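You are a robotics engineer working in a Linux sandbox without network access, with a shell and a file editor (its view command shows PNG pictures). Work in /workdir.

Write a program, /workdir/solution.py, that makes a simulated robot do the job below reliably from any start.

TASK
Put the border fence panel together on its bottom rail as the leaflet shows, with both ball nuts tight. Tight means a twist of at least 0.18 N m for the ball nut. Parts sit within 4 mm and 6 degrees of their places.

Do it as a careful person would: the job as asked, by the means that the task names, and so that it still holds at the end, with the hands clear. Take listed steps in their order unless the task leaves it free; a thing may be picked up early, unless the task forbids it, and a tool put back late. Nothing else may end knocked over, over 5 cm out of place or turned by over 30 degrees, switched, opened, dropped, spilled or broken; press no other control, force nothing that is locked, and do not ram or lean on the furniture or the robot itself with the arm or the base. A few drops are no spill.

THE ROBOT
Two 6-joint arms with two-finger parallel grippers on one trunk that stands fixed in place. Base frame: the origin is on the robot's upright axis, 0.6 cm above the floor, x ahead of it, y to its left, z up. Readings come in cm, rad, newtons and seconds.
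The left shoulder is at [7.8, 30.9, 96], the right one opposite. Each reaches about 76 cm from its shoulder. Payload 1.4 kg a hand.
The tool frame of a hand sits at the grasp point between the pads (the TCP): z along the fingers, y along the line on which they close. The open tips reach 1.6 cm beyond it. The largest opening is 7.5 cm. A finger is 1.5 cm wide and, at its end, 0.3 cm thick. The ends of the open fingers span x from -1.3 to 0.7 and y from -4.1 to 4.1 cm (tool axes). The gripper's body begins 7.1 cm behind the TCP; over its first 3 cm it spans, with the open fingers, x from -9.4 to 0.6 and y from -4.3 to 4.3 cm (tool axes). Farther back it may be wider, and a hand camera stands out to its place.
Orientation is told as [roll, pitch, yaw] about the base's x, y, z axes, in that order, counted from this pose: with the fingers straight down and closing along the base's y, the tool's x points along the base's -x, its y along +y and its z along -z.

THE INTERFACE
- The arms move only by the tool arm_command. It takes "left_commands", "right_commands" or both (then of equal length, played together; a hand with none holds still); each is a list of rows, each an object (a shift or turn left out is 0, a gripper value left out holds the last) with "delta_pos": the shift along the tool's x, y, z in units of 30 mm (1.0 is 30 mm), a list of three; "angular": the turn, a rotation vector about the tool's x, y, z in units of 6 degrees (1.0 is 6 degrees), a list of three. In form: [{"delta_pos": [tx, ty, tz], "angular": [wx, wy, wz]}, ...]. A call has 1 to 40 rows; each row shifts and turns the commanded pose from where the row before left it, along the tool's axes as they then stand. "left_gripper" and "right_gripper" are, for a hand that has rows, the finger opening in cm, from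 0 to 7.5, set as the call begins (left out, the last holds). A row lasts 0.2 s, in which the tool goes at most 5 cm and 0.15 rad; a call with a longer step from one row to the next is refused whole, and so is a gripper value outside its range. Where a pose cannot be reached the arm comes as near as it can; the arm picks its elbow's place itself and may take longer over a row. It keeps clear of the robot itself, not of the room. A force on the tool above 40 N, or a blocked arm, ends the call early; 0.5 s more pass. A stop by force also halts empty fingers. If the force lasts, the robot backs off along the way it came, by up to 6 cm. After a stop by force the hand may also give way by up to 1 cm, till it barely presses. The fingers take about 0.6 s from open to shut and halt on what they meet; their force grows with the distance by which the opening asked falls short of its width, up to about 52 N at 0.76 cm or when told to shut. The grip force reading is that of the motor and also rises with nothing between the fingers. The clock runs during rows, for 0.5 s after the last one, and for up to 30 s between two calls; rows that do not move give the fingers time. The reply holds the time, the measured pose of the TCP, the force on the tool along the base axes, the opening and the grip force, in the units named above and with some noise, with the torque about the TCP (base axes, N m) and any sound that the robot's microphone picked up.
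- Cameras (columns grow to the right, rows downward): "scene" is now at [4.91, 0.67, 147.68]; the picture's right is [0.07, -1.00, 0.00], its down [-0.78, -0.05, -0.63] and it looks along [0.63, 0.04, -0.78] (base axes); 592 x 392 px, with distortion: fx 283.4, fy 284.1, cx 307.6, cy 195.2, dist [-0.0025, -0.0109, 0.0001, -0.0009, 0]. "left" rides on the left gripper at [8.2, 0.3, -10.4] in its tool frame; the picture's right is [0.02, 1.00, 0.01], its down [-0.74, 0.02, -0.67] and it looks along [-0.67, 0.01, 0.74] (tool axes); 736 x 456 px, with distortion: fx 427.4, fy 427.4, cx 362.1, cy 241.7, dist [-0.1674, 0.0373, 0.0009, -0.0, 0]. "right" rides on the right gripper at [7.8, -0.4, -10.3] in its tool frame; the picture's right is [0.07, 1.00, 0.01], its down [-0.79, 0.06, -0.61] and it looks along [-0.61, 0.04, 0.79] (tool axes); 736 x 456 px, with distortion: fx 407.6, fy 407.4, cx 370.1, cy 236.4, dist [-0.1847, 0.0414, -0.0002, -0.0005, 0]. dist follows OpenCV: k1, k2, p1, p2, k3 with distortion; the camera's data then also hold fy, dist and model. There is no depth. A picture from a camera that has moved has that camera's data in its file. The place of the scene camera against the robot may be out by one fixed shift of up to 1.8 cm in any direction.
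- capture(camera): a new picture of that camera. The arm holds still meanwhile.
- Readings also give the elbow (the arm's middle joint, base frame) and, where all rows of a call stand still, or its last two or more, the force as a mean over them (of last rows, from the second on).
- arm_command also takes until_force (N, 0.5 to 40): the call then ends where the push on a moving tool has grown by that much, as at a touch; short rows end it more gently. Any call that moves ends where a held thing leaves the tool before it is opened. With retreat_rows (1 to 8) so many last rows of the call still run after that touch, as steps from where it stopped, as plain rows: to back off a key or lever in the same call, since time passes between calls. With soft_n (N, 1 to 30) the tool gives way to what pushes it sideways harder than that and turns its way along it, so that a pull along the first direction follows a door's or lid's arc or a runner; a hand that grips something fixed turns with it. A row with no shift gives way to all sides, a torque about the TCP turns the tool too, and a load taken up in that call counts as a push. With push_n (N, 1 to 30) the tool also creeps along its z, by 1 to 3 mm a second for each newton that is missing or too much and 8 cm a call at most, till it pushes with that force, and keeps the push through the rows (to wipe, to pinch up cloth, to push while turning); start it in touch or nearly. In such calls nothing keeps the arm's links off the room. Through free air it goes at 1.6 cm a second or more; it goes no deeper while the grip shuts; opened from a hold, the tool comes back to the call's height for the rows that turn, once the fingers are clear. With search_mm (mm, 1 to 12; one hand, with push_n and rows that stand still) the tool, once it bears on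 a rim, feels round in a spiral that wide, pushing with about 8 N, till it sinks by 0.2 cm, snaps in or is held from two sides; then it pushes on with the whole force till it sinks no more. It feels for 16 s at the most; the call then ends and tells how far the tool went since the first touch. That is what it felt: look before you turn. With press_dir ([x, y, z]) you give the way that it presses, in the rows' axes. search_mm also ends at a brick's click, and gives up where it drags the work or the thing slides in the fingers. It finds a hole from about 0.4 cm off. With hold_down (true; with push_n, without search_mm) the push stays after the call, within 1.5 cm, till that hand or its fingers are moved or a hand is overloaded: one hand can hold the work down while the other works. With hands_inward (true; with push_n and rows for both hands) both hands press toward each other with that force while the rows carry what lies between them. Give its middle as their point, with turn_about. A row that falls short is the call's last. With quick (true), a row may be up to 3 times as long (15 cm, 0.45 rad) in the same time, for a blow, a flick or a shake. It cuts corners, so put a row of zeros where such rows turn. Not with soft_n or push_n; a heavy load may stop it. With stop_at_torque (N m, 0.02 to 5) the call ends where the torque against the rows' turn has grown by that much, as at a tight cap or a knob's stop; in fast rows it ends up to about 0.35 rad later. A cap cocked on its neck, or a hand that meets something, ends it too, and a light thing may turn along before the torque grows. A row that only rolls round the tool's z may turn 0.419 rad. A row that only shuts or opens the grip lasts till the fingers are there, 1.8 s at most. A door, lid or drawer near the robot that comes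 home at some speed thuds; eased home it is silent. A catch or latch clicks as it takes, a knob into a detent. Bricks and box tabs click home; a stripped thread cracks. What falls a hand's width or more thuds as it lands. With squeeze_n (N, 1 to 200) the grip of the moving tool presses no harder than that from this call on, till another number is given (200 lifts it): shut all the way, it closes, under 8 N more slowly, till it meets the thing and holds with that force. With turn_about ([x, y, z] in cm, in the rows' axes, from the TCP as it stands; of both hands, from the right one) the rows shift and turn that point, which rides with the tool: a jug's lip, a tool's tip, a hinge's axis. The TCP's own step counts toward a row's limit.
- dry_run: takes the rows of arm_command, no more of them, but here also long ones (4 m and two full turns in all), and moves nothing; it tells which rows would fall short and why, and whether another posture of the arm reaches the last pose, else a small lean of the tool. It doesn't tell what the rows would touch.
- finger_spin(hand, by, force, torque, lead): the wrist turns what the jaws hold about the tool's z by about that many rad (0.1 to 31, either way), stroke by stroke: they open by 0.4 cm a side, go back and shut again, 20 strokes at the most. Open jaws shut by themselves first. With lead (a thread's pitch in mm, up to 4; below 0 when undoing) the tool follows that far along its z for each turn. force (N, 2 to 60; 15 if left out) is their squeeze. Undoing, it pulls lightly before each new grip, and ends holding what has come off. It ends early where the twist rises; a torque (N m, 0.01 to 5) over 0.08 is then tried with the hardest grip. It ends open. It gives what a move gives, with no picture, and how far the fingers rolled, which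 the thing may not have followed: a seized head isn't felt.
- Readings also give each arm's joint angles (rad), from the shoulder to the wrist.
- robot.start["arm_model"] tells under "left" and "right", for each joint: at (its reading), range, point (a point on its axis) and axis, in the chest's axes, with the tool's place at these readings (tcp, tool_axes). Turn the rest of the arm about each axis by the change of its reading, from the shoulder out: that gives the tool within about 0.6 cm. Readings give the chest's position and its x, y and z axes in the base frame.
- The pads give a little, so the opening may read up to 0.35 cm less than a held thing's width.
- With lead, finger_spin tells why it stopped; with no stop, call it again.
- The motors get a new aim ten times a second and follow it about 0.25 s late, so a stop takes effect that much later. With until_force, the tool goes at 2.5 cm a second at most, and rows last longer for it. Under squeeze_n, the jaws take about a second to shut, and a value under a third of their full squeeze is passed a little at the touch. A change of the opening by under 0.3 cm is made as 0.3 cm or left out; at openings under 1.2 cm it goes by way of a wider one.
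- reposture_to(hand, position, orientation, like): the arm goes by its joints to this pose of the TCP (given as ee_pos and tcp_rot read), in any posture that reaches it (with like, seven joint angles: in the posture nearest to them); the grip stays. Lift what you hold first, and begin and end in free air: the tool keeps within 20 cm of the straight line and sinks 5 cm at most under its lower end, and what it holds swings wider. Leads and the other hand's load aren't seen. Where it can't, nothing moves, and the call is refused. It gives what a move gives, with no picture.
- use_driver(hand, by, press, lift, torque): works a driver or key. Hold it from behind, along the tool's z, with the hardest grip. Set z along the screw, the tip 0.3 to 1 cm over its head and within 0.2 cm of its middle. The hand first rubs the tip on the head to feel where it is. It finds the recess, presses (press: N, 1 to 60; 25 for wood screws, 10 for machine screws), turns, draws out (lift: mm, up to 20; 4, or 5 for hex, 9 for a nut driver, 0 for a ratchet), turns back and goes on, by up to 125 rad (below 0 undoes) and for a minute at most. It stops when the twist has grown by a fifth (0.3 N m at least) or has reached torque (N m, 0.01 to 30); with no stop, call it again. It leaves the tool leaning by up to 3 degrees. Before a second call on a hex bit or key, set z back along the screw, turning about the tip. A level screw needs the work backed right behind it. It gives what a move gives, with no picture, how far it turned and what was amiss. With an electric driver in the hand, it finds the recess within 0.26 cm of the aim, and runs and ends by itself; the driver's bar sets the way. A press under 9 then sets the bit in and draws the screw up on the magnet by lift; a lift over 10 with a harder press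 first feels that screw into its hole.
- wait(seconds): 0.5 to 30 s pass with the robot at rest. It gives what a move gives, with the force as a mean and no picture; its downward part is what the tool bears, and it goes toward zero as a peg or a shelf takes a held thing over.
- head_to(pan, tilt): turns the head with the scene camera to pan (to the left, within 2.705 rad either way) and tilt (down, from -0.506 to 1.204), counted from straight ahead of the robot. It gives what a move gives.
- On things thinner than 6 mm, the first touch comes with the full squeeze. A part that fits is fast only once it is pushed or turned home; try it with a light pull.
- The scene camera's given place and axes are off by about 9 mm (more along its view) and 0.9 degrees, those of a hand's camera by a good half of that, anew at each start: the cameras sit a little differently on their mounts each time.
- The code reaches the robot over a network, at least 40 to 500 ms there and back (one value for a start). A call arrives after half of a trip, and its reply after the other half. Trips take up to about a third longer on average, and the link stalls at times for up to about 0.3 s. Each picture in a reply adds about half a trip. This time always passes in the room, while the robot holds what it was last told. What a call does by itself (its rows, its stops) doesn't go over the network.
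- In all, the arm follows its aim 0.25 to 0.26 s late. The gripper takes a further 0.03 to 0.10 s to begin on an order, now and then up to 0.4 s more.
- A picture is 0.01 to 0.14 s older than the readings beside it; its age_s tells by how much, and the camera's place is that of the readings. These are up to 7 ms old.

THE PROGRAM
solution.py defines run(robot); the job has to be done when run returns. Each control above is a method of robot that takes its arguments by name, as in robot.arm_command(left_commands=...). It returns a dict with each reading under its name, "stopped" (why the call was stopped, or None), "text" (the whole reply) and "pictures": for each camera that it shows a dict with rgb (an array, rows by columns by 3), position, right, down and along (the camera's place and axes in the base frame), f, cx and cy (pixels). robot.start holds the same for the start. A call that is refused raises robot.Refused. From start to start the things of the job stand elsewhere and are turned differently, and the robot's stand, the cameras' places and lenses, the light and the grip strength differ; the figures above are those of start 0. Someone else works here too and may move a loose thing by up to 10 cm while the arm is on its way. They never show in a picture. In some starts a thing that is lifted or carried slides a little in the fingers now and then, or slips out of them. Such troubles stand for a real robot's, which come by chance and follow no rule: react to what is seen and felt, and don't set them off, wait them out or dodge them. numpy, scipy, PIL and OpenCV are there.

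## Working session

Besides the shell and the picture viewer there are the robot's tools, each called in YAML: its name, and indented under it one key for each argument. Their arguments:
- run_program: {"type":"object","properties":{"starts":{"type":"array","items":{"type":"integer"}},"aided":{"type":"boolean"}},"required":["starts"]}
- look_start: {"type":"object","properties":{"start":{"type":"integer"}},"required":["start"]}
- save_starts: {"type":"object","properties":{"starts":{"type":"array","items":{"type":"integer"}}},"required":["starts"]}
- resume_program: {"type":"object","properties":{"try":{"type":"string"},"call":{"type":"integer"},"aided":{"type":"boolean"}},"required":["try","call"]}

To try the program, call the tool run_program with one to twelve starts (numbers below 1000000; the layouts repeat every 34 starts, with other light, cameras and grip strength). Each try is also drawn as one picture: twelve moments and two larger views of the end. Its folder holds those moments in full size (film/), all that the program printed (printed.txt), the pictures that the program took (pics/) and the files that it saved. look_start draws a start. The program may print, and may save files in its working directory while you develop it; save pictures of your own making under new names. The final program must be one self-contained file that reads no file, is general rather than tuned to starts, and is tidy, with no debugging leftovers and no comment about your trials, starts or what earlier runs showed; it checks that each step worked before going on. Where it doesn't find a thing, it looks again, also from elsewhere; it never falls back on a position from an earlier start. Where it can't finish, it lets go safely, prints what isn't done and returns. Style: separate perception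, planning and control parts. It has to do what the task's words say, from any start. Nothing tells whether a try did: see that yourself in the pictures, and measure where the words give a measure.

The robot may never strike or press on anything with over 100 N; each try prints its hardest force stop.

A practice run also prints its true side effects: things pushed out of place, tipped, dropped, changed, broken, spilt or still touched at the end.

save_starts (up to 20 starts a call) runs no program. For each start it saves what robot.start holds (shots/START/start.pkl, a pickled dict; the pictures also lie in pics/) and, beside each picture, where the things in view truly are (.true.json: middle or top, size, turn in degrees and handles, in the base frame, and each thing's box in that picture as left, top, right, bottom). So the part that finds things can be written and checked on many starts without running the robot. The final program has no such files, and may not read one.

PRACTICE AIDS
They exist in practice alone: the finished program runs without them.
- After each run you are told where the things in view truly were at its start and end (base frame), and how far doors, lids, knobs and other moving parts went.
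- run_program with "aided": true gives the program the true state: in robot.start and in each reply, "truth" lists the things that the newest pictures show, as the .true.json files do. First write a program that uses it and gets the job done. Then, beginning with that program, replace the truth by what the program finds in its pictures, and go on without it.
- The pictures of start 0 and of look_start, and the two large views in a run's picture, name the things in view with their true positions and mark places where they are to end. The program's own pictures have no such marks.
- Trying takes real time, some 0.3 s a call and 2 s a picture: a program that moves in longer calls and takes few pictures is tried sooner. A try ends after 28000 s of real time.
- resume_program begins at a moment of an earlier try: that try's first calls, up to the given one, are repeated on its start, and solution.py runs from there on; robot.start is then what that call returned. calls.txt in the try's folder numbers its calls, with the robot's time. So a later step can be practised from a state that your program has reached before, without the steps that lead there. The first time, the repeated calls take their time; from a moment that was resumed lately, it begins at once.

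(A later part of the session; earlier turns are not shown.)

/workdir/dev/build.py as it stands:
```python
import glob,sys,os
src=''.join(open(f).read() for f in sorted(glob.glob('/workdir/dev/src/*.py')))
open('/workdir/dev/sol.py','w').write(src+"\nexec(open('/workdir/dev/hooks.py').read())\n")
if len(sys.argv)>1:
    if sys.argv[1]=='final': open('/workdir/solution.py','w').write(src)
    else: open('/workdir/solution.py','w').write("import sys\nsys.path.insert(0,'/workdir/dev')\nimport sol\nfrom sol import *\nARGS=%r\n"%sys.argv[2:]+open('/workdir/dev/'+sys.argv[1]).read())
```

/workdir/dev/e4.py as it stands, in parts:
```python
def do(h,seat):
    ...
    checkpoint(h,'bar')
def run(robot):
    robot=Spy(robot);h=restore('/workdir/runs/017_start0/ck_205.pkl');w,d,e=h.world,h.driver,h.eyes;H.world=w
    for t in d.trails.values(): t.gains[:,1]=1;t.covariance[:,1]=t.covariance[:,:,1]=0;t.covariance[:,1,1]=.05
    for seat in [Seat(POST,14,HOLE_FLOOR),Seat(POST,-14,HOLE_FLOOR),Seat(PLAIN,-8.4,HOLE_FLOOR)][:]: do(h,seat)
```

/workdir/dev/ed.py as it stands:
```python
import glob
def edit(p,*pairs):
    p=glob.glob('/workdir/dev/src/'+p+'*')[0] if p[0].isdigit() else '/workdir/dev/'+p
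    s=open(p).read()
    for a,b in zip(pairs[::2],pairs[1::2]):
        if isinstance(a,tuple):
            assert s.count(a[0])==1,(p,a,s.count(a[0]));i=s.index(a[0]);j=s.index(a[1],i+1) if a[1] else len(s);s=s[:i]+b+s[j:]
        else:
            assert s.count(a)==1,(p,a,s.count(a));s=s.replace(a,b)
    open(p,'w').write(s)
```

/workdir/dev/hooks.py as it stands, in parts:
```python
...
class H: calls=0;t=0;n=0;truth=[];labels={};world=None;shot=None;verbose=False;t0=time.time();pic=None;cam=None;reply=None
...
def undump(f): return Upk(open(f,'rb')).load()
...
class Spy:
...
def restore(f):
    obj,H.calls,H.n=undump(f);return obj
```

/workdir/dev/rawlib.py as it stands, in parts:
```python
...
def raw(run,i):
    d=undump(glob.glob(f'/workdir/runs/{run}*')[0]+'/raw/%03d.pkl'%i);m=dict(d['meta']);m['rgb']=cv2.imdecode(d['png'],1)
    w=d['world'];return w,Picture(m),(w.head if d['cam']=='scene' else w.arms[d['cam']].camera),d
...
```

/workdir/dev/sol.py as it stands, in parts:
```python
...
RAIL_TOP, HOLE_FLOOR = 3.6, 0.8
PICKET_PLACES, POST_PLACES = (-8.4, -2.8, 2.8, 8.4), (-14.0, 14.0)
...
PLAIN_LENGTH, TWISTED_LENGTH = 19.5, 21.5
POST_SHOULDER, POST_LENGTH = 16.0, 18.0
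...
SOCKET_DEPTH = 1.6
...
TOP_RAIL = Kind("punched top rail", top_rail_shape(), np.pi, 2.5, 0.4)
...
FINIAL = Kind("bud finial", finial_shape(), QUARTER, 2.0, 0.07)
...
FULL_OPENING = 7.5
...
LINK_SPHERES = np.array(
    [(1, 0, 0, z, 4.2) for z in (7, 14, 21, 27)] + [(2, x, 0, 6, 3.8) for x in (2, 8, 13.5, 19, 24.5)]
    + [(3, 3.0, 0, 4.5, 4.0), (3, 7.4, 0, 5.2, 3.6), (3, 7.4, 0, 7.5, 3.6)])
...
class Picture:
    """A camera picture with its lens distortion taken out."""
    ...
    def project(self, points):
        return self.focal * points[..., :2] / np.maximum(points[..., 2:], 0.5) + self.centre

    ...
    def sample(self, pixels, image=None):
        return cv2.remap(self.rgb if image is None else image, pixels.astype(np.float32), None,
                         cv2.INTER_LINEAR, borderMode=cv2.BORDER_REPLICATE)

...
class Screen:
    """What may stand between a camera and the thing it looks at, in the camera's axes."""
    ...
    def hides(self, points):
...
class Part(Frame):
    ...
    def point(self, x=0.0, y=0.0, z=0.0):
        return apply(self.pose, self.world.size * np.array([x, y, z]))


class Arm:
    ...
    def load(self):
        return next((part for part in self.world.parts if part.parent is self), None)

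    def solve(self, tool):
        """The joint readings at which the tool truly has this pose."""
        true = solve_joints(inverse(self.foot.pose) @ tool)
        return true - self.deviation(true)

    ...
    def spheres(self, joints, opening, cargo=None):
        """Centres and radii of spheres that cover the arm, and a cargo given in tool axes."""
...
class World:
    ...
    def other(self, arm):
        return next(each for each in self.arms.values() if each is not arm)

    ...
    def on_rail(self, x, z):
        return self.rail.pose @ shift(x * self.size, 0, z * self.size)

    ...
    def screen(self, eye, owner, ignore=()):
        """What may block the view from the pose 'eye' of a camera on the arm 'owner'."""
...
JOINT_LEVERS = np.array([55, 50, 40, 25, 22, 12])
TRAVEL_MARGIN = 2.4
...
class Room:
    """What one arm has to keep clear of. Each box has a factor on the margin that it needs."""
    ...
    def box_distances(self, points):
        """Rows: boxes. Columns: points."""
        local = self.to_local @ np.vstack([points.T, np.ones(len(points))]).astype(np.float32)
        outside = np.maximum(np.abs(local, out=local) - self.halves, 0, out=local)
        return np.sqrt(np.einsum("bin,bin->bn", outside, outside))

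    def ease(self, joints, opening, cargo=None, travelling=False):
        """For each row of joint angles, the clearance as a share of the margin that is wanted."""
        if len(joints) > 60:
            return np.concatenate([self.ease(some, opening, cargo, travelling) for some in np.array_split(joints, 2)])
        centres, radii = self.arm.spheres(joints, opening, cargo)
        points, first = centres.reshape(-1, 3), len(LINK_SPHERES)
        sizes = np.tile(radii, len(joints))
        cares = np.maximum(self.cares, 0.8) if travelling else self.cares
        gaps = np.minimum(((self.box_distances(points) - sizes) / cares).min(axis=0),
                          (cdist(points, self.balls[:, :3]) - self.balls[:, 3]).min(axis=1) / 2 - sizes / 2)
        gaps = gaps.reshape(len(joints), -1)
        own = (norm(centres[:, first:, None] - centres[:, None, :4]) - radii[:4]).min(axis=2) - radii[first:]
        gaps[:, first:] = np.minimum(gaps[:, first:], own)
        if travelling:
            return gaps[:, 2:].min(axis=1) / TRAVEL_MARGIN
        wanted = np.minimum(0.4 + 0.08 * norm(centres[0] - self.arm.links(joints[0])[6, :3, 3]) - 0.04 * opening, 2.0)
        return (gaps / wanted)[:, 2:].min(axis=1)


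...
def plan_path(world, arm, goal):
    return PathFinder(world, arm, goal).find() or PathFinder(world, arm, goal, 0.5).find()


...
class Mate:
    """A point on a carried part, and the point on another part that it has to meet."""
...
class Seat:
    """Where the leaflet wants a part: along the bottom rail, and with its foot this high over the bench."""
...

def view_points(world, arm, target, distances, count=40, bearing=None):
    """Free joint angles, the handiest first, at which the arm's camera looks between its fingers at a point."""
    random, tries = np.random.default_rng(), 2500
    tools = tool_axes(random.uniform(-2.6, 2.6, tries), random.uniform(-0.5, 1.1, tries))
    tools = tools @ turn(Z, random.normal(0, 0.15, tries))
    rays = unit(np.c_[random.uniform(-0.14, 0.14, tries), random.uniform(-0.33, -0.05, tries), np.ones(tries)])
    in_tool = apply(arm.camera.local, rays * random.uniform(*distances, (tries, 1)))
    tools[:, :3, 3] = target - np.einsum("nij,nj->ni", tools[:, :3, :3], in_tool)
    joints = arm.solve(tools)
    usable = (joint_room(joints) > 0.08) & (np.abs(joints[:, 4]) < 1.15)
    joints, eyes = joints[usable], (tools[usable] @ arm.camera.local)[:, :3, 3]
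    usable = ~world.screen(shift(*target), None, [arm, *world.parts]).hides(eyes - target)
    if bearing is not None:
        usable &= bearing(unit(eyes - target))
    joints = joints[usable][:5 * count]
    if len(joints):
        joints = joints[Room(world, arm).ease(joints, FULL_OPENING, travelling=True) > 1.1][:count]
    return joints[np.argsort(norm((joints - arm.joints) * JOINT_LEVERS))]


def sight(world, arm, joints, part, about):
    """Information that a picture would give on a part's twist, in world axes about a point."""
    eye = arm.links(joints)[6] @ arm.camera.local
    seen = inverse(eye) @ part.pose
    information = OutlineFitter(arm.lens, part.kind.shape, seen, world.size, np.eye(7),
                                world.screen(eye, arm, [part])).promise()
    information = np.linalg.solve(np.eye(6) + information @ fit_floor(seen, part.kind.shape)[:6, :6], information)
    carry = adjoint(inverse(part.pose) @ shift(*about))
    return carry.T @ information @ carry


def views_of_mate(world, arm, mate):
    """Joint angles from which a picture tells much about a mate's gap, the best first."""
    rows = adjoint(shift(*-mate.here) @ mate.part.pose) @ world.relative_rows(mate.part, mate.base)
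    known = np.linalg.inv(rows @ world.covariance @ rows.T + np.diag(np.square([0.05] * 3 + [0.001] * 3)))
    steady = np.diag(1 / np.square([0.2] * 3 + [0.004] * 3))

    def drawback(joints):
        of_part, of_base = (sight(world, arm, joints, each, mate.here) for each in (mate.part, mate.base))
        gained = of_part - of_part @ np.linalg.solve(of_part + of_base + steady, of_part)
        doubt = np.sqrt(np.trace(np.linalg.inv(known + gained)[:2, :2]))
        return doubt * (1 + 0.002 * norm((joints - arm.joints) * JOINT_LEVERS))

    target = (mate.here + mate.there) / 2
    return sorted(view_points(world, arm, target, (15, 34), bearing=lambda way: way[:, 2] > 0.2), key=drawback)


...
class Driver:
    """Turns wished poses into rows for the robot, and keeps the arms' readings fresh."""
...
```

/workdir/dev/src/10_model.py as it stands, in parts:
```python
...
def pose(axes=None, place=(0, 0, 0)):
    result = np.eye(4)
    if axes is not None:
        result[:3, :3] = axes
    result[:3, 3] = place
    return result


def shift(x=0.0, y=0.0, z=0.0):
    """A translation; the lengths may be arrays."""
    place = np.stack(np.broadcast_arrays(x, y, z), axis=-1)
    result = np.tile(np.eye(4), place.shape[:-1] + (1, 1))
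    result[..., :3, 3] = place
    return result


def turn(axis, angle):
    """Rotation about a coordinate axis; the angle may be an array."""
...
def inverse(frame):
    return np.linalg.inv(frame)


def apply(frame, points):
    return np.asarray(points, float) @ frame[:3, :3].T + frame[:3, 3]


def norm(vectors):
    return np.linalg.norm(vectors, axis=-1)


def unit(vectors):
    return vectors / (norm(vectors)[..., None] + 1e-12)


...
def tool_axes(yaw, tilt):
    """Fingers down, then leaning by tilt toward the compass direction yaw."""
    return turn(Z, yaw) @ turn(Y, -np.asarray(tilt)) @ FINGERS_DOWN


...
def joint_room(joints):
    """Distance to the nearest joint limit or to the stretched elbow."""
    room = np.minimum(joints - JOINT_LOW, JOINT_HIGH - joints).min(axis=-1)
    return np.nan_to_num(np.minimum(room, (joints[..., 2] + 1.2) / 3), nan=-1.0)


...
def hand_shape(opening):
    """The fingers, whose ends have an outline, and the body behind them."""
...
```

resume_program:
  try: "017_start0"
  call: 205
  aided: true

```text
start 0: the program ran to its end; ended at 411 s after 82 calls; force stops 0; side effects: the hand isn't clear of fence post1; picture: runs/018_start0/film.png
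truly, at the start (base frame, cm): bottom rail middle [50.9, -12.8, 75.2], turned -84.0 degrees; picket shoe middle [30.6, 14.3, 74.2], turned 107.0 degrees; plain picket middle [50.2, 31.3, 83.9], turned 109.0 degrees; bud finial middle [70.7, -47.1, 77.2], turned 152.0 degrees; picket shoe middle [34.0, 2.3, 74.2], turned 1.0 degrees; twisted picket middle [54.0, 27.0, 84.9], turned 108.0 degrees; bud finial middle [45.7, -62.2, 76.4], turned -165.0 degrees; picket shoe middle [37.2, -5.4, 74.2], turned 144.0 degrees; twisted picket middle [55.7, 21.5, 84.9], turned -78.0 degrees; bud finial middle [57.5, -42.0, 77.2], turned -157.0 degrees; picket shoe middle [46.5, 30.4, 75.1], turned -1.0 degrees; plain picket middle [57.5, 16.1, 83.9], turned 107.0 degrees; bud finial middle [40.1, -19.7, 76.4], turned 176.0 degrees; end post middle [44.7, 25.1, 83.2], turned -161.0 degrees; end post middle [47.1, 17.6, 83.2], turned -72.0 degrees; punched top rail middle [59.0, -36.2, 75.5], turned -143.0 degrees
truly, at the end (base frame, cm): bottom rail middle [50.9, -12.8, 75.2], turned -84.0 degrees; picket shoe middle [50.6, -10.1, 77.8], turned 96.0 degrees; plain picket middle [50.0, -4.6, 84.2], turned 96.0 degrees; bud finial middle [70.7, -47.1, 77.2], turned 152.0 degrees; picket shoe middle [51.2, -15.6, 77.8], turned -84.0 degrees; twisted picket middle [50.6, -10.1, 85.2], turned 6.0 degrees; picket shoe middle [51.8, -21.1, 77.8], turned 96.0 degrees; twisted picket middle [51.2, -15.6, 85.2], turned -174.0 degrees; bud finial middle [57.5, -42.0, 77.2], turned -157.0 degrees; plain picket middle [51.8, -21.1, 84.2], turned 96.0 degrees; bud finial middle [40.1, -19.7, 76.4], turned 176.0 degrees; end post middle [49.4, 0.9, 83.5], turned -174.0 degrees; end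 post middle [52.4, -26.6, 83.5], turned -84.0 degrees; punched top rail middle [59.0, -36.2, 75.5], turned -143.0 degrees; ball nut middle [66.6, -20.9, 74.8], turned 65.0 degrees; ball nut middle [36.3, -32.3, 74.8], turned 82.0 degrees
[13.93  0.1  10.19] yaw -0.0 lean 0.5
[237 344] pic 37 left 
[237 344] CHECKPOINT bar real 179s
[237 344] move end post left [44.89 25.21 83.27] 0.01512454436214089 hold [-0.    0.22 13.19] tilt 34.21483450236671
[240 349]    settle 0 0.69 [-0.11 -0.09 -0.08] -> [-0.11 -0.09 -0.08] F [-0.65  0.83 -1.94]
[240 349] pic 38 left po:0.97/11 pl:0.95/22
[243 353]    settle 2 0.53 [0.05 0.09 0.18] -> [-0.01 -0.    0.06] F [ 1.8 -1.  -0.6]
[247 358] gap 1.91 effort [  3.91 -20.33 -17.26  -2.55  -0.08   2.4 ] [1.   1.01 0.97 0.94 1.07 1.  ]
[251 363] doubt 0.2176905634419761 true [-13.98  -0.26  13.37] yaw 1 tilt 1 | believed [-14.08  -0.35  13.36] yaw 0.2 lean 1.2
[251 363] pic 39 left po:0.99/3 tw:0.91/1
[257 368]    settle 5 1.88 [ 0.12 -0.09 -0.01] -> [ 0.14 -0.12 -0.07] F [ 0.6  0.6 -2.6]
[258 373]    depth [array([-0.25,  0.16, -1.08])] [-1.51 22.95 18.22 65.95  2.09 13.24]
[259 375]    down true [-13.87  -0.17  10.23] yaw 0 tilt 1 | believed [-14.01  -0.18  10.21] yaw -0.2 lean 0.5 effort [  4.67   8.23  30.24 -54.74  11.4   -6.85] [1.   1.03 0.98 1.12 1.11 1.06]
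[264 380] -14 true [-13.96  -0.06  10.23] yaw 0 tilt 0 | believed [-14.02  -0.16  10.2 ] yaw -0.0 lean 0.5
[264 380] pic 40 right fi:0.98/1 tw:0.85/2 tw:0.96/0 pl:0.95/1 po:0.93/3 pu:0.99/6
[264 380] CHECKPOINT bar real 227s
[264 380] move plain picket left [50.2  31.38 83.92] 0.11850168034661977 hold [-0.    0.32 14.08] tilt 52.20167246220176
[267 386]    settle 0 0.72 [-0.01  0.16 -0.07] -> [-0.01  0.16 -0.07] F [ 2.98 -0.84 -0.12]
[267 386] pic 41 left pl:0.85/6
[271 390]    settle 3 0.43 [0.02 0.27 0.07] -> [0.01 0.03 0.04] F [-3.   0.7  0.4]
[275 395] gap 1.16 effort [  5.26 -24.54 -23.54 -17.4   10.59   5.54] [1.   1.04 0.97 0.95 1.07 1.07]
[279 402] doubt 0.3089366674258823 true [-8.51  0.39 14.38] yaw 1 tilt 0 | believed [-8.63  0.22 14.25] yaw 0.1 lean 0.3
[279 402] pic 42 left pl:0.82/0 tw:0.97/1 tw:0.93/1 po:0.93/5
[280 403]    settle 1 0.97 [-0.16 -0.29 -0.29] -> [-0.06 -0.06 -0.17] F [-1.3  2.3 -2.3]
[281 405]    depth [array([-0.33, -0.1 , -0.66])] [-0.61 28.66 13.96 12.43 -7.23  9.18]
[282 407]    down true [-8.35 -0.04 10.94] yaw 0 tilt 0 | believed [-8.39 -0.14 10.82] yaw -0.1 lean 0.2 effort [  5.62   4.25  14.31 -53.09  21.08   5.23] [1.   1.17 0.76 1.02 1.21 1.07]
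[287 411] -8.4 true [-8.35 -0.04 10.94] yaw 0 tilt 0 | believed [-8.43 -0.04 10.86] yaw -0.2 lean 0.1
[287 411] pic 43 right fi:0.97/1 tw:0.87/1 tw:0.89/0 pl:0.96/0 po:0.92/2 pu:0.98/6
[287 411] CHECKPOINT bar real 270s
```

```bash
cd /workdir; head -14 runs/018_start0/printed.txt | cut -c1-200; cat > tmp/q.py <<'E'
import sys;sys.path.insert(0,'/workdir/dev')
from rawlib import *
for i,a in ((36,'right'),(39,'left'),(42,'left')):
    w,pic,cam,d=raw('018',i);arm=w.arms[a];hp=w.other(arm);part=arm.load
    x=min(POST_PLACES+PICKET_PLACES,key=lambda x:norm(w.on_rail(x,3)[:3,3]-part.pose[:3,3]))
    m=Mate(part,(0,0,0),w.rail,(x,0,3.6));t=time.time();v=views_of_mate(w,hp,m);print(i,len(v),time.time()-t,hp.joints,Room(w,hp).ease(hp.joints[None],hp.opening,None,True))
    for q in v[:3]:
        t=time.time();print(q,plan_path(w,hp,q) is not None,time.time()-t)
E
OMP_NUM_THREADS=1 python3 tmp/q.py
```

```text
[205 0] move end post right [47.41 17.9  83.28] 0.0752786060340659 hold [ 0.    0.34 13.08] tilt 57.97936779946512
[209 306] pic 35 right po:0.86/26 pl:0.82/14 po:0.91/9
[212 309]    settle 3 1.54 [-0.57 -0.26 -0.19] -> [ 0.12 -0.06  0.39] F [-0.1 -1.3 -2.7]
[217 314]    settle 4 1.32 [-0.06 -0.31 -0.1 ] -> [-0.14  0.07 -0.02] F [-1.7 -2.4  1. ]
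[221 319] gap 1.95 effort [  2.45 -36.99 -17.75  -6.07  -0.19  -1.91] [1.   1.06 0.93 0.78 1.05 1.01]
[225 328] doubt 0.14384301947047148 true [14.06  0.05 13.27] yaw 1 tilt 0 | believed [14.06 -0.01 13.28] yaw -0.0 lean 0.0
[225 328] pic 36 right po:0.87/3 fi:0.96/1 tw:0.92/1 tw:0.84/2 pl:0.92/2 pu:0.92/0
[230 333]    settle 4 0.34 [ 0.15 -0.14  0.12] -> [ 0.02 -0.01  0.02] F [-2.4 -0.2 -0.2]
[231 337]    depth [array([ 0.01,  0.17, -0.45])] [ -4.11  22.46  24.78  57.73 -26.31 -20.8 ]
[232 340]    down true [14.06  0.05 10.23] yaw 0 tilt 0 | believed [13.96  0.11 10.23] yaw -0.1 lean 0.5 effort [ -6.11  15.85   9.71 -50.04  11.86   8.58] [1.   1.06 0.68 0.97 1.18 1.03]
[237 344] 14 true [14.06  0.05 10.23] yaw 0 tilt 0 | believed [13.93  0.1  10.19] yaw -0.0 lean 0.5
[237 344] pic 37 left 
[237 344] CHECKPOINT bar real 179s
[237 344] move end post left [44.89 25.21 83.27] 0.01512454436214089 hold [-0.    0.22 13.19] tilt 34.21483450236671
36 0 0.013790607452392578 [ 0.9  -0.45  0.15  1.1   0.   -0.  ] [1.73]
39 0 0.027323246002197266 [ 0.07  0.08  0.84 -0.41  0.02 -0.01] [0.6]
42 0 0.028354883193969727 [ 0.07  0.08  0.84 -0.41  0.02 -0.01] [0.57]
```

```bash
cd /workdir; cat > tmp/q.py <<'E'
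import sys;sys.path.insert(0,'/workdir/dev')
from rawlib import *
for i,a in ((36,'right'),(39,'left'),(42,'left')):
  for distances in ((15,34),(34,45)):
    w,pic,cam,d=raw('018',i);world=w;part=w.arms[a].load;arm=w.other(w.arms[a]);target=part.pose[:3,3]
    random, tries = np.random.default_rng(), 2500
    tools = tool_axes(random.uniform(-2.6, 2.6, tries), random.uniform(-0.5, 1.1, tries))
    tools = tools @ turn(Z, random.normal(0, 0.15, tries))
    rays = unit(np.c_[random.uniform(-0.14, 0.14, tries), random.uniform(-0.33, -0.05, tries), np.ones(tries)])
    in_tool = apply(arm.camera.local, rays * random.uniform(*distances, (tries, 1)))
    tools[:, :3, 3] = target - np.einsum("nij,nj->ni", tools[:, :3, :3], in_tool)
    joints = arm.solve(tools)
    usable = (joint_room(joints) > 0.08) & (np.abs(joints[:, 4]) < 1.15);print(usable.sum(),end=' ')
    joints, eyes = joints[usable], (tools[usable] @ arm.camera.local)[:, :3, 3]
    usable = ~world.screen(shift(*target), None, [arm, *world.parts]).hides(eyes - target);print(usable.sum(),end=' ')
    usable&=unit(eyes-target)[:,2]>.2;print(usable.sum(),end=' ')
    e=Room(world, arm).ease(joints[usable], FULL_OPENING, travelling=True);print((e>1.1).sum(),(e>.7).sum(),e.max())
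E
OMP_NUM_THREADS=1 python3 tmp/q.py
```

```text
122 122 43 0 5 0.88836779809941
274 274 134 72 86 2.78961419528977
806 761 623 4 10 1.356662417603078
593 520 421 66 105 2.701408045495125
959 882 729 2 8 1.7853194607679577
584 496 411 71 111 2.7978683292781614
```

```bash
cd /workdir/dev; python3 - <<'E'
from ed import edit
edit('55',("def view_points(","def sight("),'''def view_points(world, arm, target, distances, count=40, bearing=None):
    """Free joint angles, the handiest first, at which the arm's camera looks past its fingers at a point."""
    random, tries, room = np.random.default_rng(), 6000, Room(world, arm)
    rays = unit(np.c_[random.uniform(-0.55, 0.55, tries), random.uniform(-0.36, -0.05, tries), np.ones(tries)])
    in_camera = rays * random.uniform(*distances, (tries, 1))
    fingers = Screen([(inverse(arm.camera.local), hand_shape(FULL_OPENING).slabs, 1.0)])
    in_tool = apply(arm.camera.local, in_camera[~fingers.hides(in_camera)])
    yaws, tilts, rolls = random.uniform((-2.6, -0.5, -0.3), (2.6, 1.3, 0.3), (len(in_tool), 3)).T
    tools = shift(*target) @ tool_axes(yaws, tilts) @ turn(Z, rolls) @ shift(*-in_tool.T)
    joints, to_eyes = arm.solve(tools), (tools @ arm.camera.local)[:, :3, 3] - target
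    usable = (joint_room(joints) > 0.08) & (np.abs(joints[:, 4]) < 1.15)
    if bearing is not None:
        usable &= bearing(unit(to_eyes))
    usable[usable] = room.gaps(tools[usable, :3, 3], 3.0) > TRAVEL_MARGIN
    usable[usable] = ~world.screen(shift(*target), None, [arm, *world.parts]).hides(to_eyes[usable])
    joints = joints[usable][:5 * count]
    if len(joints):
        joints = joints[room.ease(joints, FULL_OPENING, travelling=True) > 1.05][:count]
    return joints[np.argsort(norm((joints - arm.joints) * JOINT_LEVERS))]


''',"(15, 34), bearing=lambda way: way[:, 2] > 0.2)","(16, 40), bearing=lambda way: way[:, 2] > 0.15)")
edit('50',("    def ease(self","        own = "),'''    def gaps(self, points, radii, least_care=0.0):
        """The clearance of each sphere, divided by the factor of what is nearest."""
        to_boxes = (self.box_distances(points) - radii) / np.maximum(self.cares, least_care)
        to_balls = (cdist(points, self.balls[:, :3]) - self.balls[:, 3]).min(axis=1) - radii
        return np.minimum(to_boxes.min(axis=0), to_balls / 2)

    def ease(self, joints, opening, cargo=None, travelling=False):
        """For each row of joint angles, the clearance as a share of the margin that is wanted."""
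        if len(joints) > 60:
            return np.concatenate([self.ease(some, opening, cargo, travelling) for some in np.array_split(joints, 2)])
        centres, radii = self.arm.spheres(joints, opening, cargo)
        first = len(LINK_SPHERES)
        gaps = self.gaps(centres.reshape(-1, 3), np.tile(radii, len(joints)), 0.8 * travelling).reshape(len(joints), -1)
''')
edit('e4.py',("def run(robot)",None),'''def run(robot):
    robot=Spy(robot);h=restore('/workdir/runs/018_start0/ck_287.pkl');w,d,e=h.world,h.driver,h.eyes;H.world=w
    for c,yaw in (((66.6,-20.9,74.8),65),((36.3,-32.3,74.8),82)): w.clutter.append((shift(*c),np.array([-2.2,-2.2,-1.4]),np.array([2.2,2.2,1.8])))
    w.clutter.append((shift(59,-40,73.4),np.array([-14,-12,0]),np.array([14,12,.9])))
    for seat in [Seat(TOP_RAIL,0,HOLE_FLOOR+POST_SHOULDER),Seat(FINIAL,2.8,HOLE_FLOOR+TWISTED_LENGTH-SOCKET_DEPTH)][:]: do(h,seat)
''')
E
python3 build.py e4.py
```

```text
(no output)
```

resume_program:
  try: "018_start0"
  call: 287
  aided: true

```text
start 0: the program crashed; ended at 411 s after 0 calls; force stops 0; side effects: the hand isn't clear of fence post1; picture: runs/019_start0/film.png
truly, at the start (base frame, cm): bottom rail middle [50.9, -12.8, 75.2], turned -84.0 degrees; picket shoe middle [30.6, 14.3, 74.2], turned 107.0 degrees; plain picket middle [50.2, 31.3, 83.9], turned 109.0 degrees; bud finial middle [70.7, -47.1, 77.2], turned 152.0 degrees; picket shoe middle [34.0, 2.3, 74.2], turned 1.0 degrees; twisted picket middle [54.0, 27.0, 84.9], turned 108.0 degrees; bud finial middle [45.7, -62.2, 76.4], turned -165.0 degrees; picket shoe middle [37.2, -5.4, 74.2], turned 144.0 degrees; twisted picket middle [55.7, 21.5, 84.9], turned -78.0 degrees; bud finial middle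 [57.5, -42.0, 77.2], turned -157.0 degrees; picket shoe middle [46.5, 30.4, 75.1], turned -1.0 degrees; plain picket middle [57.5, 16.1, 83.9], turned 107.0 degrees; bud finial middle [40.1, -19.7, 76.4], turned 176.0 degrees; end post middle [44.7, 25.1, 83.2], turned -161.0 degrees; end post middle [47.1, 17.6, 83.2], turned -72.0 degrees; punched top rail middle [59.0, -36.2, 75.5], turned -143.0 degrees
truly, at the end (base frame, cm): bottom rail middle [50.9, -12.8, 75.2], turned -84.0 degrees; picket shoe middle [50.6, -10.1, 77.8], turned 96.0 degrees; plain picket middle [50.0, -4.6, 84.2], turned 96.0 degrees; bud finial middle [70.7, -47.1, 77.2], turned 152.0 degrees; picket shoe middle [51.2, -15.6, 77.8], turned -84.0 degrees; twisted picket middle [50.6, -10.1, 85.2], turned 6.0 degrees; bud finial middle [45.7, -62.2, 76.4], turned -165.0 degrees; picket shoe middle [51.8, -21.1, 77.8], turned 96.0 degrees; twisted picket middle [51.2, -15.6, 85.2], turned -174.0 degrees; bud finial middle [57.5, -42.0, 77.2], turned -157.0 degrees; plain picket middle [51.8, -21.1, 84.2], turned 96.0 degrees; bud finial middle [40.1, -19.7, 76.4], turned 176.0 degrees; end post middle [52.4, -26.6, 83.5], turned -84.0 degrees; punched top rail middle [59.0, -36.2, 75.5], turned -143.0 degrees; ball nut middle [66.6, -20.9, 74.8], turned 65.0 degrees; ball nut middle [36.3, -32.3, 74.8], turned 82.0 degrees
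Traceback (most recent call last):
  File "solution.py", line 26, in run
    for seat in [Seat(TOP_RAIL,0,HOLE_FLOOR+POST_SHOULDER),Seat(FINIAL,2.8,HOLE_FLOOR+TWISTED_LENGTH-SOCKET_DEPTH)][:]: do(h,seat)
                                                                                                                        ~~^^^^^^^^
  File "solution.py", line 9, in do
    m=min(filter(None,[MovePlanner(w,p).best_move(Station(p.pose,5),tg) for p in w.of_kind(seat.kind) if not p.seat]),key=lambda m:m.cost)
ValueError: min() iterable argument is empty
```

```bash
cd /workdir
python3 -c "
import cv2,numpy as np
ims=[]
for s in (1,2,7,11,17,19):
    a=cv2.imread(f'shots/{s}/pics/000_scene.png')[20:370,10:580];a=cv2.resize(a,None,fx=1.7,fy=1.7,interpolation=2);cv2.putText(a,str(s),(5,25),0,.8,(0,255,255),2);ims.append(a)
cv2.imwrite('tmp/a.png',np.vstack([np.hstack(ims[i:i+2]) for i in (0,2,4)]))"
```

```text
(no output)
```

View /workdir/tmp/a.png

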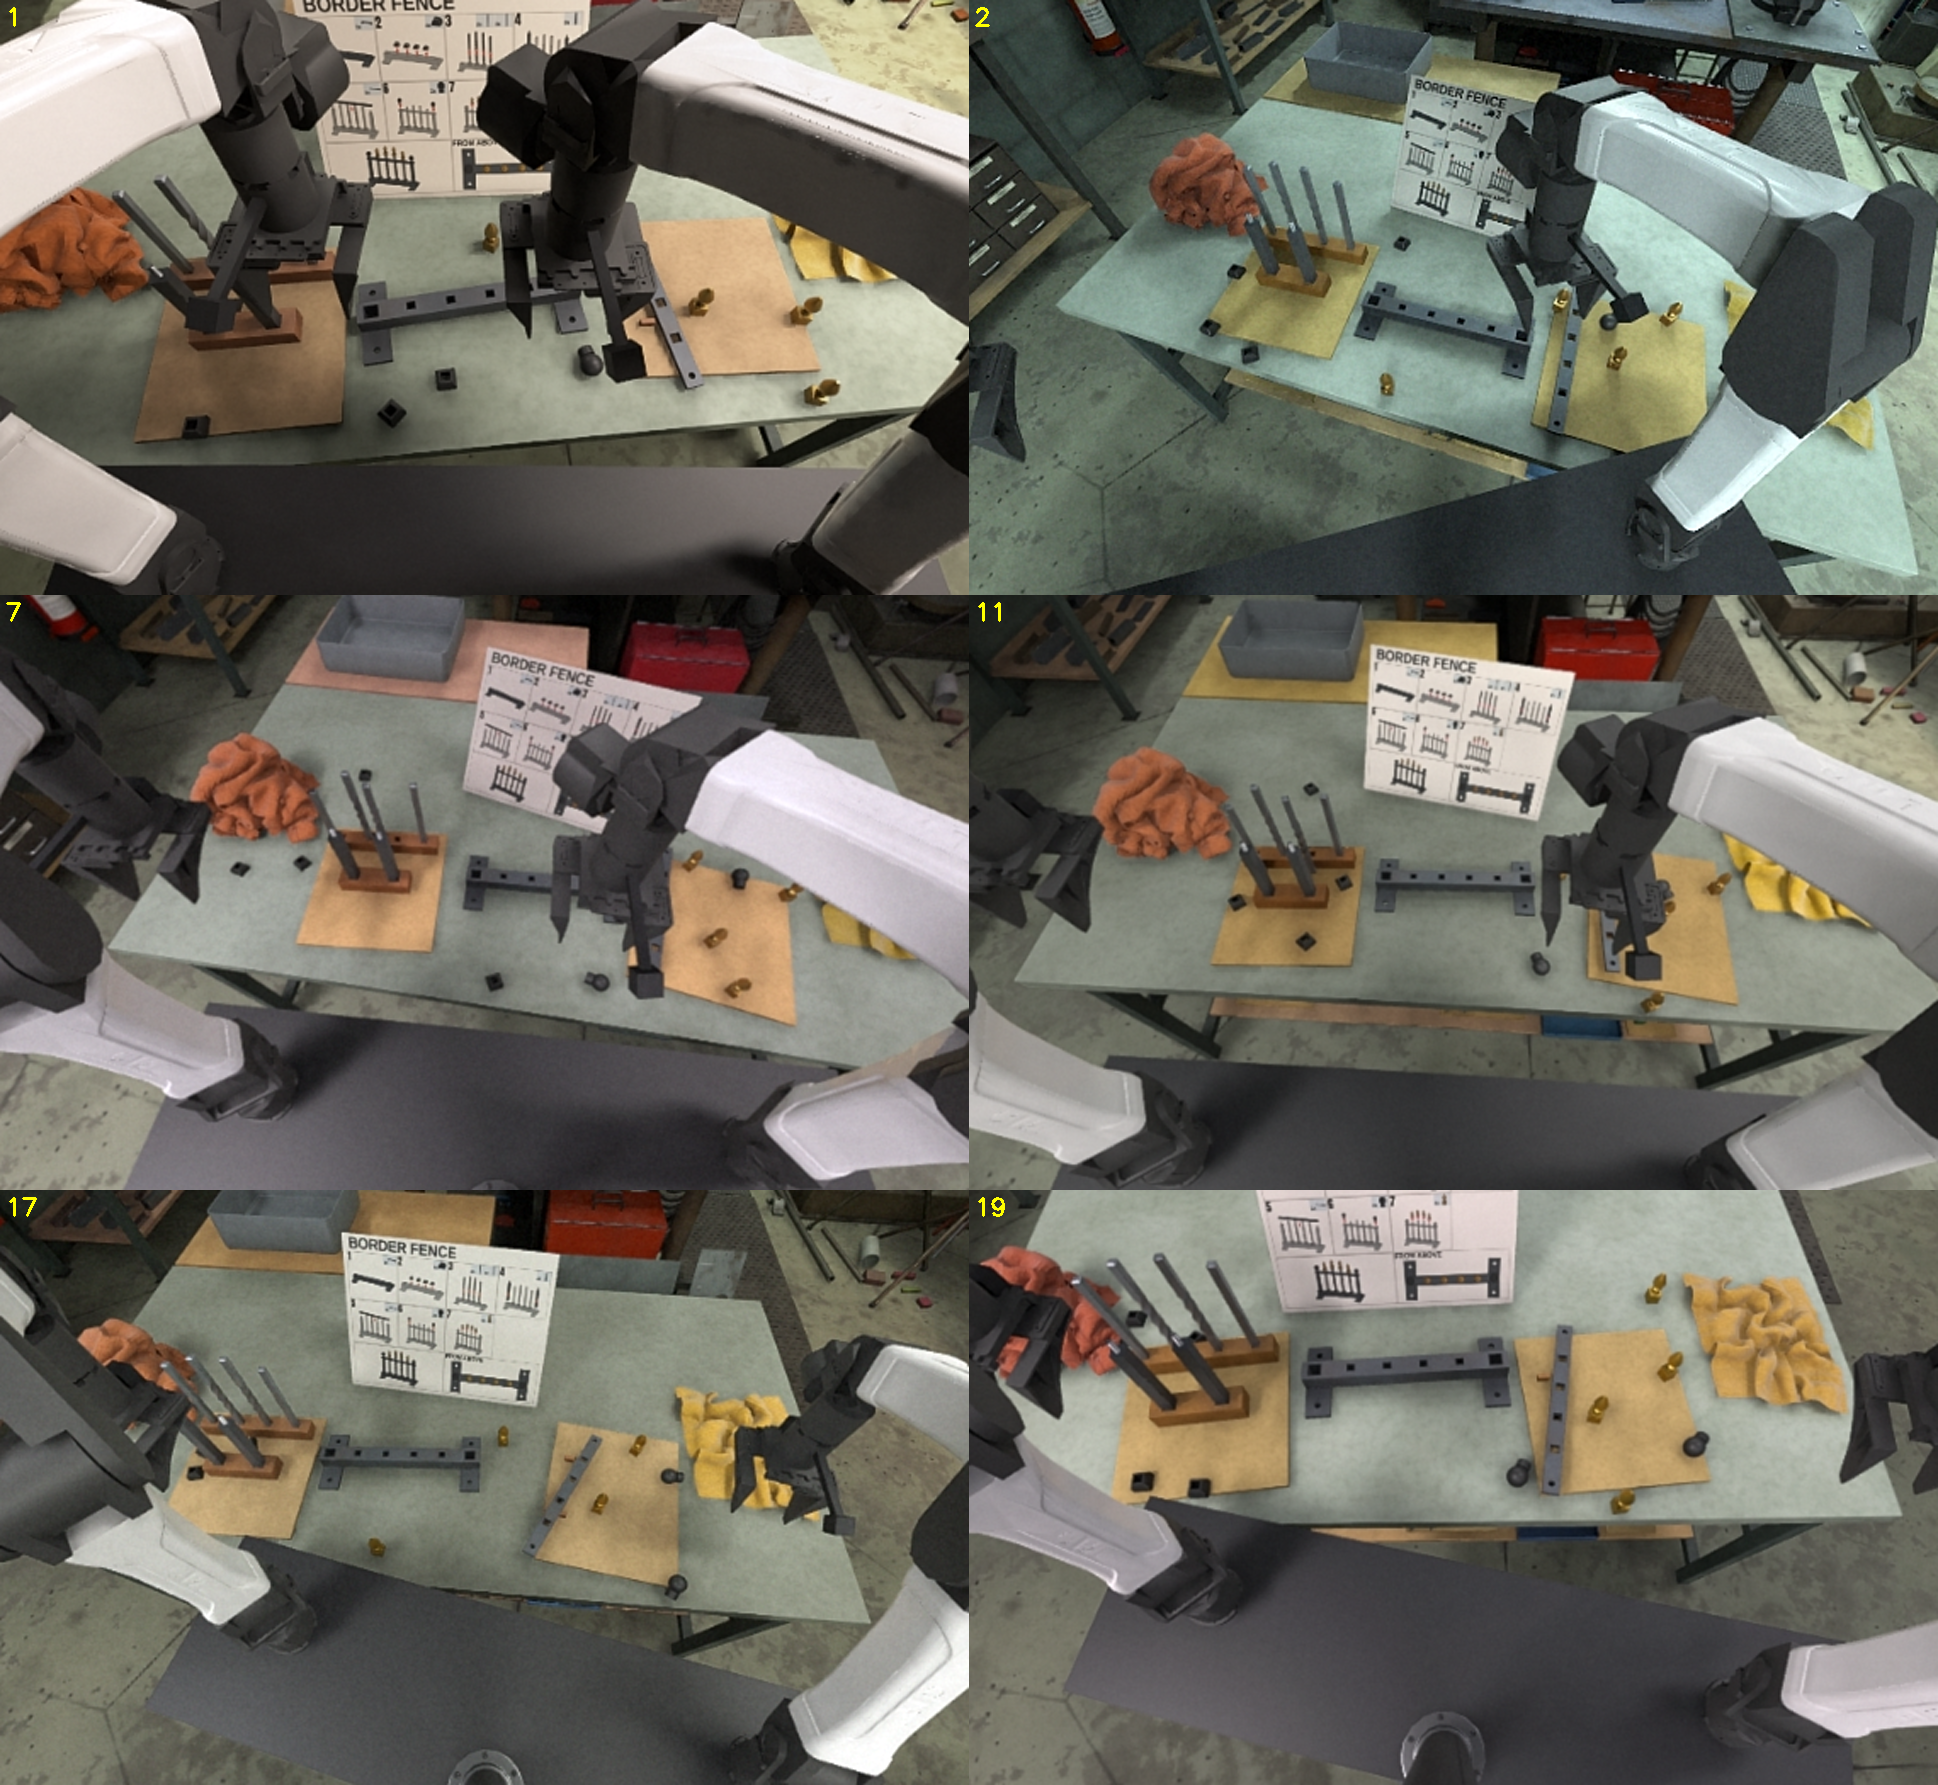

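```bash
cd /workdir; cat > tmp/q.py <<'E'
import sys;sys.path.insert(0,'/workdir/dev')
from rawlib import *
seen=set()
for f in sorted(glob.glob('/workdir/runs/*/raw/*.pkl')):
    for t in undump(f)['truth']:
        if t['name'] not in KINDS and t['name'] not in seen: seen.add(t['name']);print({k:t[k] for k in t if k in('name','centre','size','yaw','tilt','foot_top_z')})
ims=[]
for st in range(22):
    s=pickle.load(open(f'/workdir/shots/{st}/start.pkl','rb'));sh=s['pictures']['scene']
    print(st,np.array(s['left_ee_pos']).round(),np.array(s['right_ee_pos']).round(),np.array(s['left_tcp_rot']).round(1),np.array(sh['position']).round(),round(sh['f']),sh['rgb'].shape[:2],s['head pan, tilt'])
    if st in (0,2,7,11,17,19):
        pic=Picture(sh);T=pose(np.array([sh['right'],sh['down'],sh['along']]).T,sh['position'])
        g=np.array([(x,y,73.5) for x in range(32,75,2) for y in range(-40,40,2)]);c=pic.sample(pic.project(apply(inverse(T),g))[None])[0]
        ok=(c[:,1]>60)&(c[:,1]<200)&(c[:,1]>(c[:,0]+c[:,2])/2)&(c[:,0]<1.25*c[:,2]);ref=np.median(c[ok],0)
        r=cv2.GaussianBlur(pic.rgb,(0,0),.6)/ref+.03;warm=(r[...,0]-r[...,2])/(r[...,0]+r[...,2]);pur=(r[...,0]+r[...,2]-2*r[...,1])/(r.sum(2))
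        ims.append(np.hstack([r[...,::-1]*128,np.dstack([128+warm*200]*3),np.dstack([128+pur*1500]*3)])[50:330].clip(0,255).astype(np.uint8))
cv2.imwrite('tmp/a.png',np.vstack(ims))
E
OMP_NUM_THREADS=1 python3 tmp/q.py
```

```text
{'name': 'border fence starter board', 'centre': [45.9, 21.3, 75.3], 'size': [25.7, 27.7, 3.9], 'yaw': -72.0, 'tilt': 0, 'foot_top_z': [73.4, 77.2]}
{'name': 'border fence finishing board', 'centre': [59.7, -43.1, 74.4], 'size': [25.4, 26.9, 2.0], 'yaw': -84.0, 'tilt': 0, 'foot_top_z': [73.4, 75.4]}
0 [28. 43. 99.] [ 24. -49.  99.] [0. 0. 0.] [  5.   1. 148.] 283 (392, 592) [0.072, 0.892]
1 [28. 18. 99.] [26. -7. 99.] [-0. -0.  0.] [  4.   0. 146.] 309 (392, 592) [0.014, 1.054]
2 [ 29.  41. 100.] [ 31. -24. 100.] [0. 0. 0.] [  4.  -2. 147.] 260 (392, 592) [-0.248, 0.965]
3 [ 28.  45. 101.] [ 29. -16. 103.] [0. 0. 0.] [  4.   1. 147.] 252 (392, 592) [0.099, 1.016]
4 [32. 23. 99.] [ 28. -43.  99.] [0. 0. 0.] [  4.   1. 147.] 270 (392, 592) [0.105, 1.021]
5 [ 29.  42. 100.] [ 30. -25. 100.] [0. 0. 0.] [  4.   0. 147.] 272 (392, 592) [0.014, 0.949]
6 [ 26.  46. 100.] [ 29. -15. 103.] [0. 0. 0.] [  4.   1. 147.] 282 (392, 592) [0.061, 1.021]
7 [ 26.  46. 100.] [ 26. -10. 100.] [0. 0. 0.] [  4.   1. 146.] 239 (392, 592) [0.094, 1.035]
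8 [ 32.  23. 101.] [ 27.  -6. 101.] [-0.  0. -0.] [  3.   2. 146.] 252 (392, 592) [0.213, 1.056]
9 [27. 45. 99.] [ 30. -15. 102.] [0. 0. 0.] [  3.   1. 146.] 318 (392, 592) [0.079, 1.063]
10 [ 27.  45. 100.] [ 25. -47. 100.] [0. 0. 0.] [  2.   0. 145.] 252 (392, 592) [0.044, 1.194]
11 [ 27.  46. 102.] [ 30. -15.  98.] [0. 0. 0.] [  4.   0. 147.] 263 (392, 592) [0.051, 1.016]
12 [ 29.  43. 100.] [ 28. -18. 100.] [0. 0. 0.] [  3.  -1. 146.] 295 (392, 592) [-0.159, 1.112]
13 [ 28.  43. 100.] [ 28. -18. 100.] [0. 0. 0.] [  3.   1. 146.] 334 (392, 592) [0.068, 1.094]
14 [ 24.  49. 100.] [ 28. -43.  99.] [0. 0. 0.] [  3.   0. 146.] 291 (392, 592) [0.037, 1.059]
15 [27. 46. 99.] [ 26. -47.  99.] [0. 0. 0.] [  2.   1. 145.] 285 (392, 592) [0.161, 1.154]
16 [ 27.  46. 100.] [ 26. -47. 100.] [0. 0. 0.] [  3.  -0. 146.] 277 (392, 592) [-0.045, 1.129]
17 [16. 54. 99.] [ 40. -30.  89.] [0. 0. 0.] [  3.   2. 146.] 253 (392, 592) [0.286, 1.044]
18 [ 28.  44. 100.] [ 31. -14. 100.] [0. 0. 0.] [  3.  -1. 146.] 236 (392, 592) [-0.124, 1.054]
19 [ 20.  52. 100.] [ 31. -39. 100.] [0. 0. 0.] [  2.   1. 145.] 295 (392, 592) [0.188, 1.183]
20 [ 24.  50. 101.] [ 29. -43. 100.] [0. 0. 0.] [  3.   1. 146.] 285 (392, 592) [0.178, 1.1]
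21 [ 30.  40. 100.] [ 31. -24. 100.] [0. 0. 0.] [  3.  -3. 146.] 314 (392, 592) [-0.326, 1.045]
```

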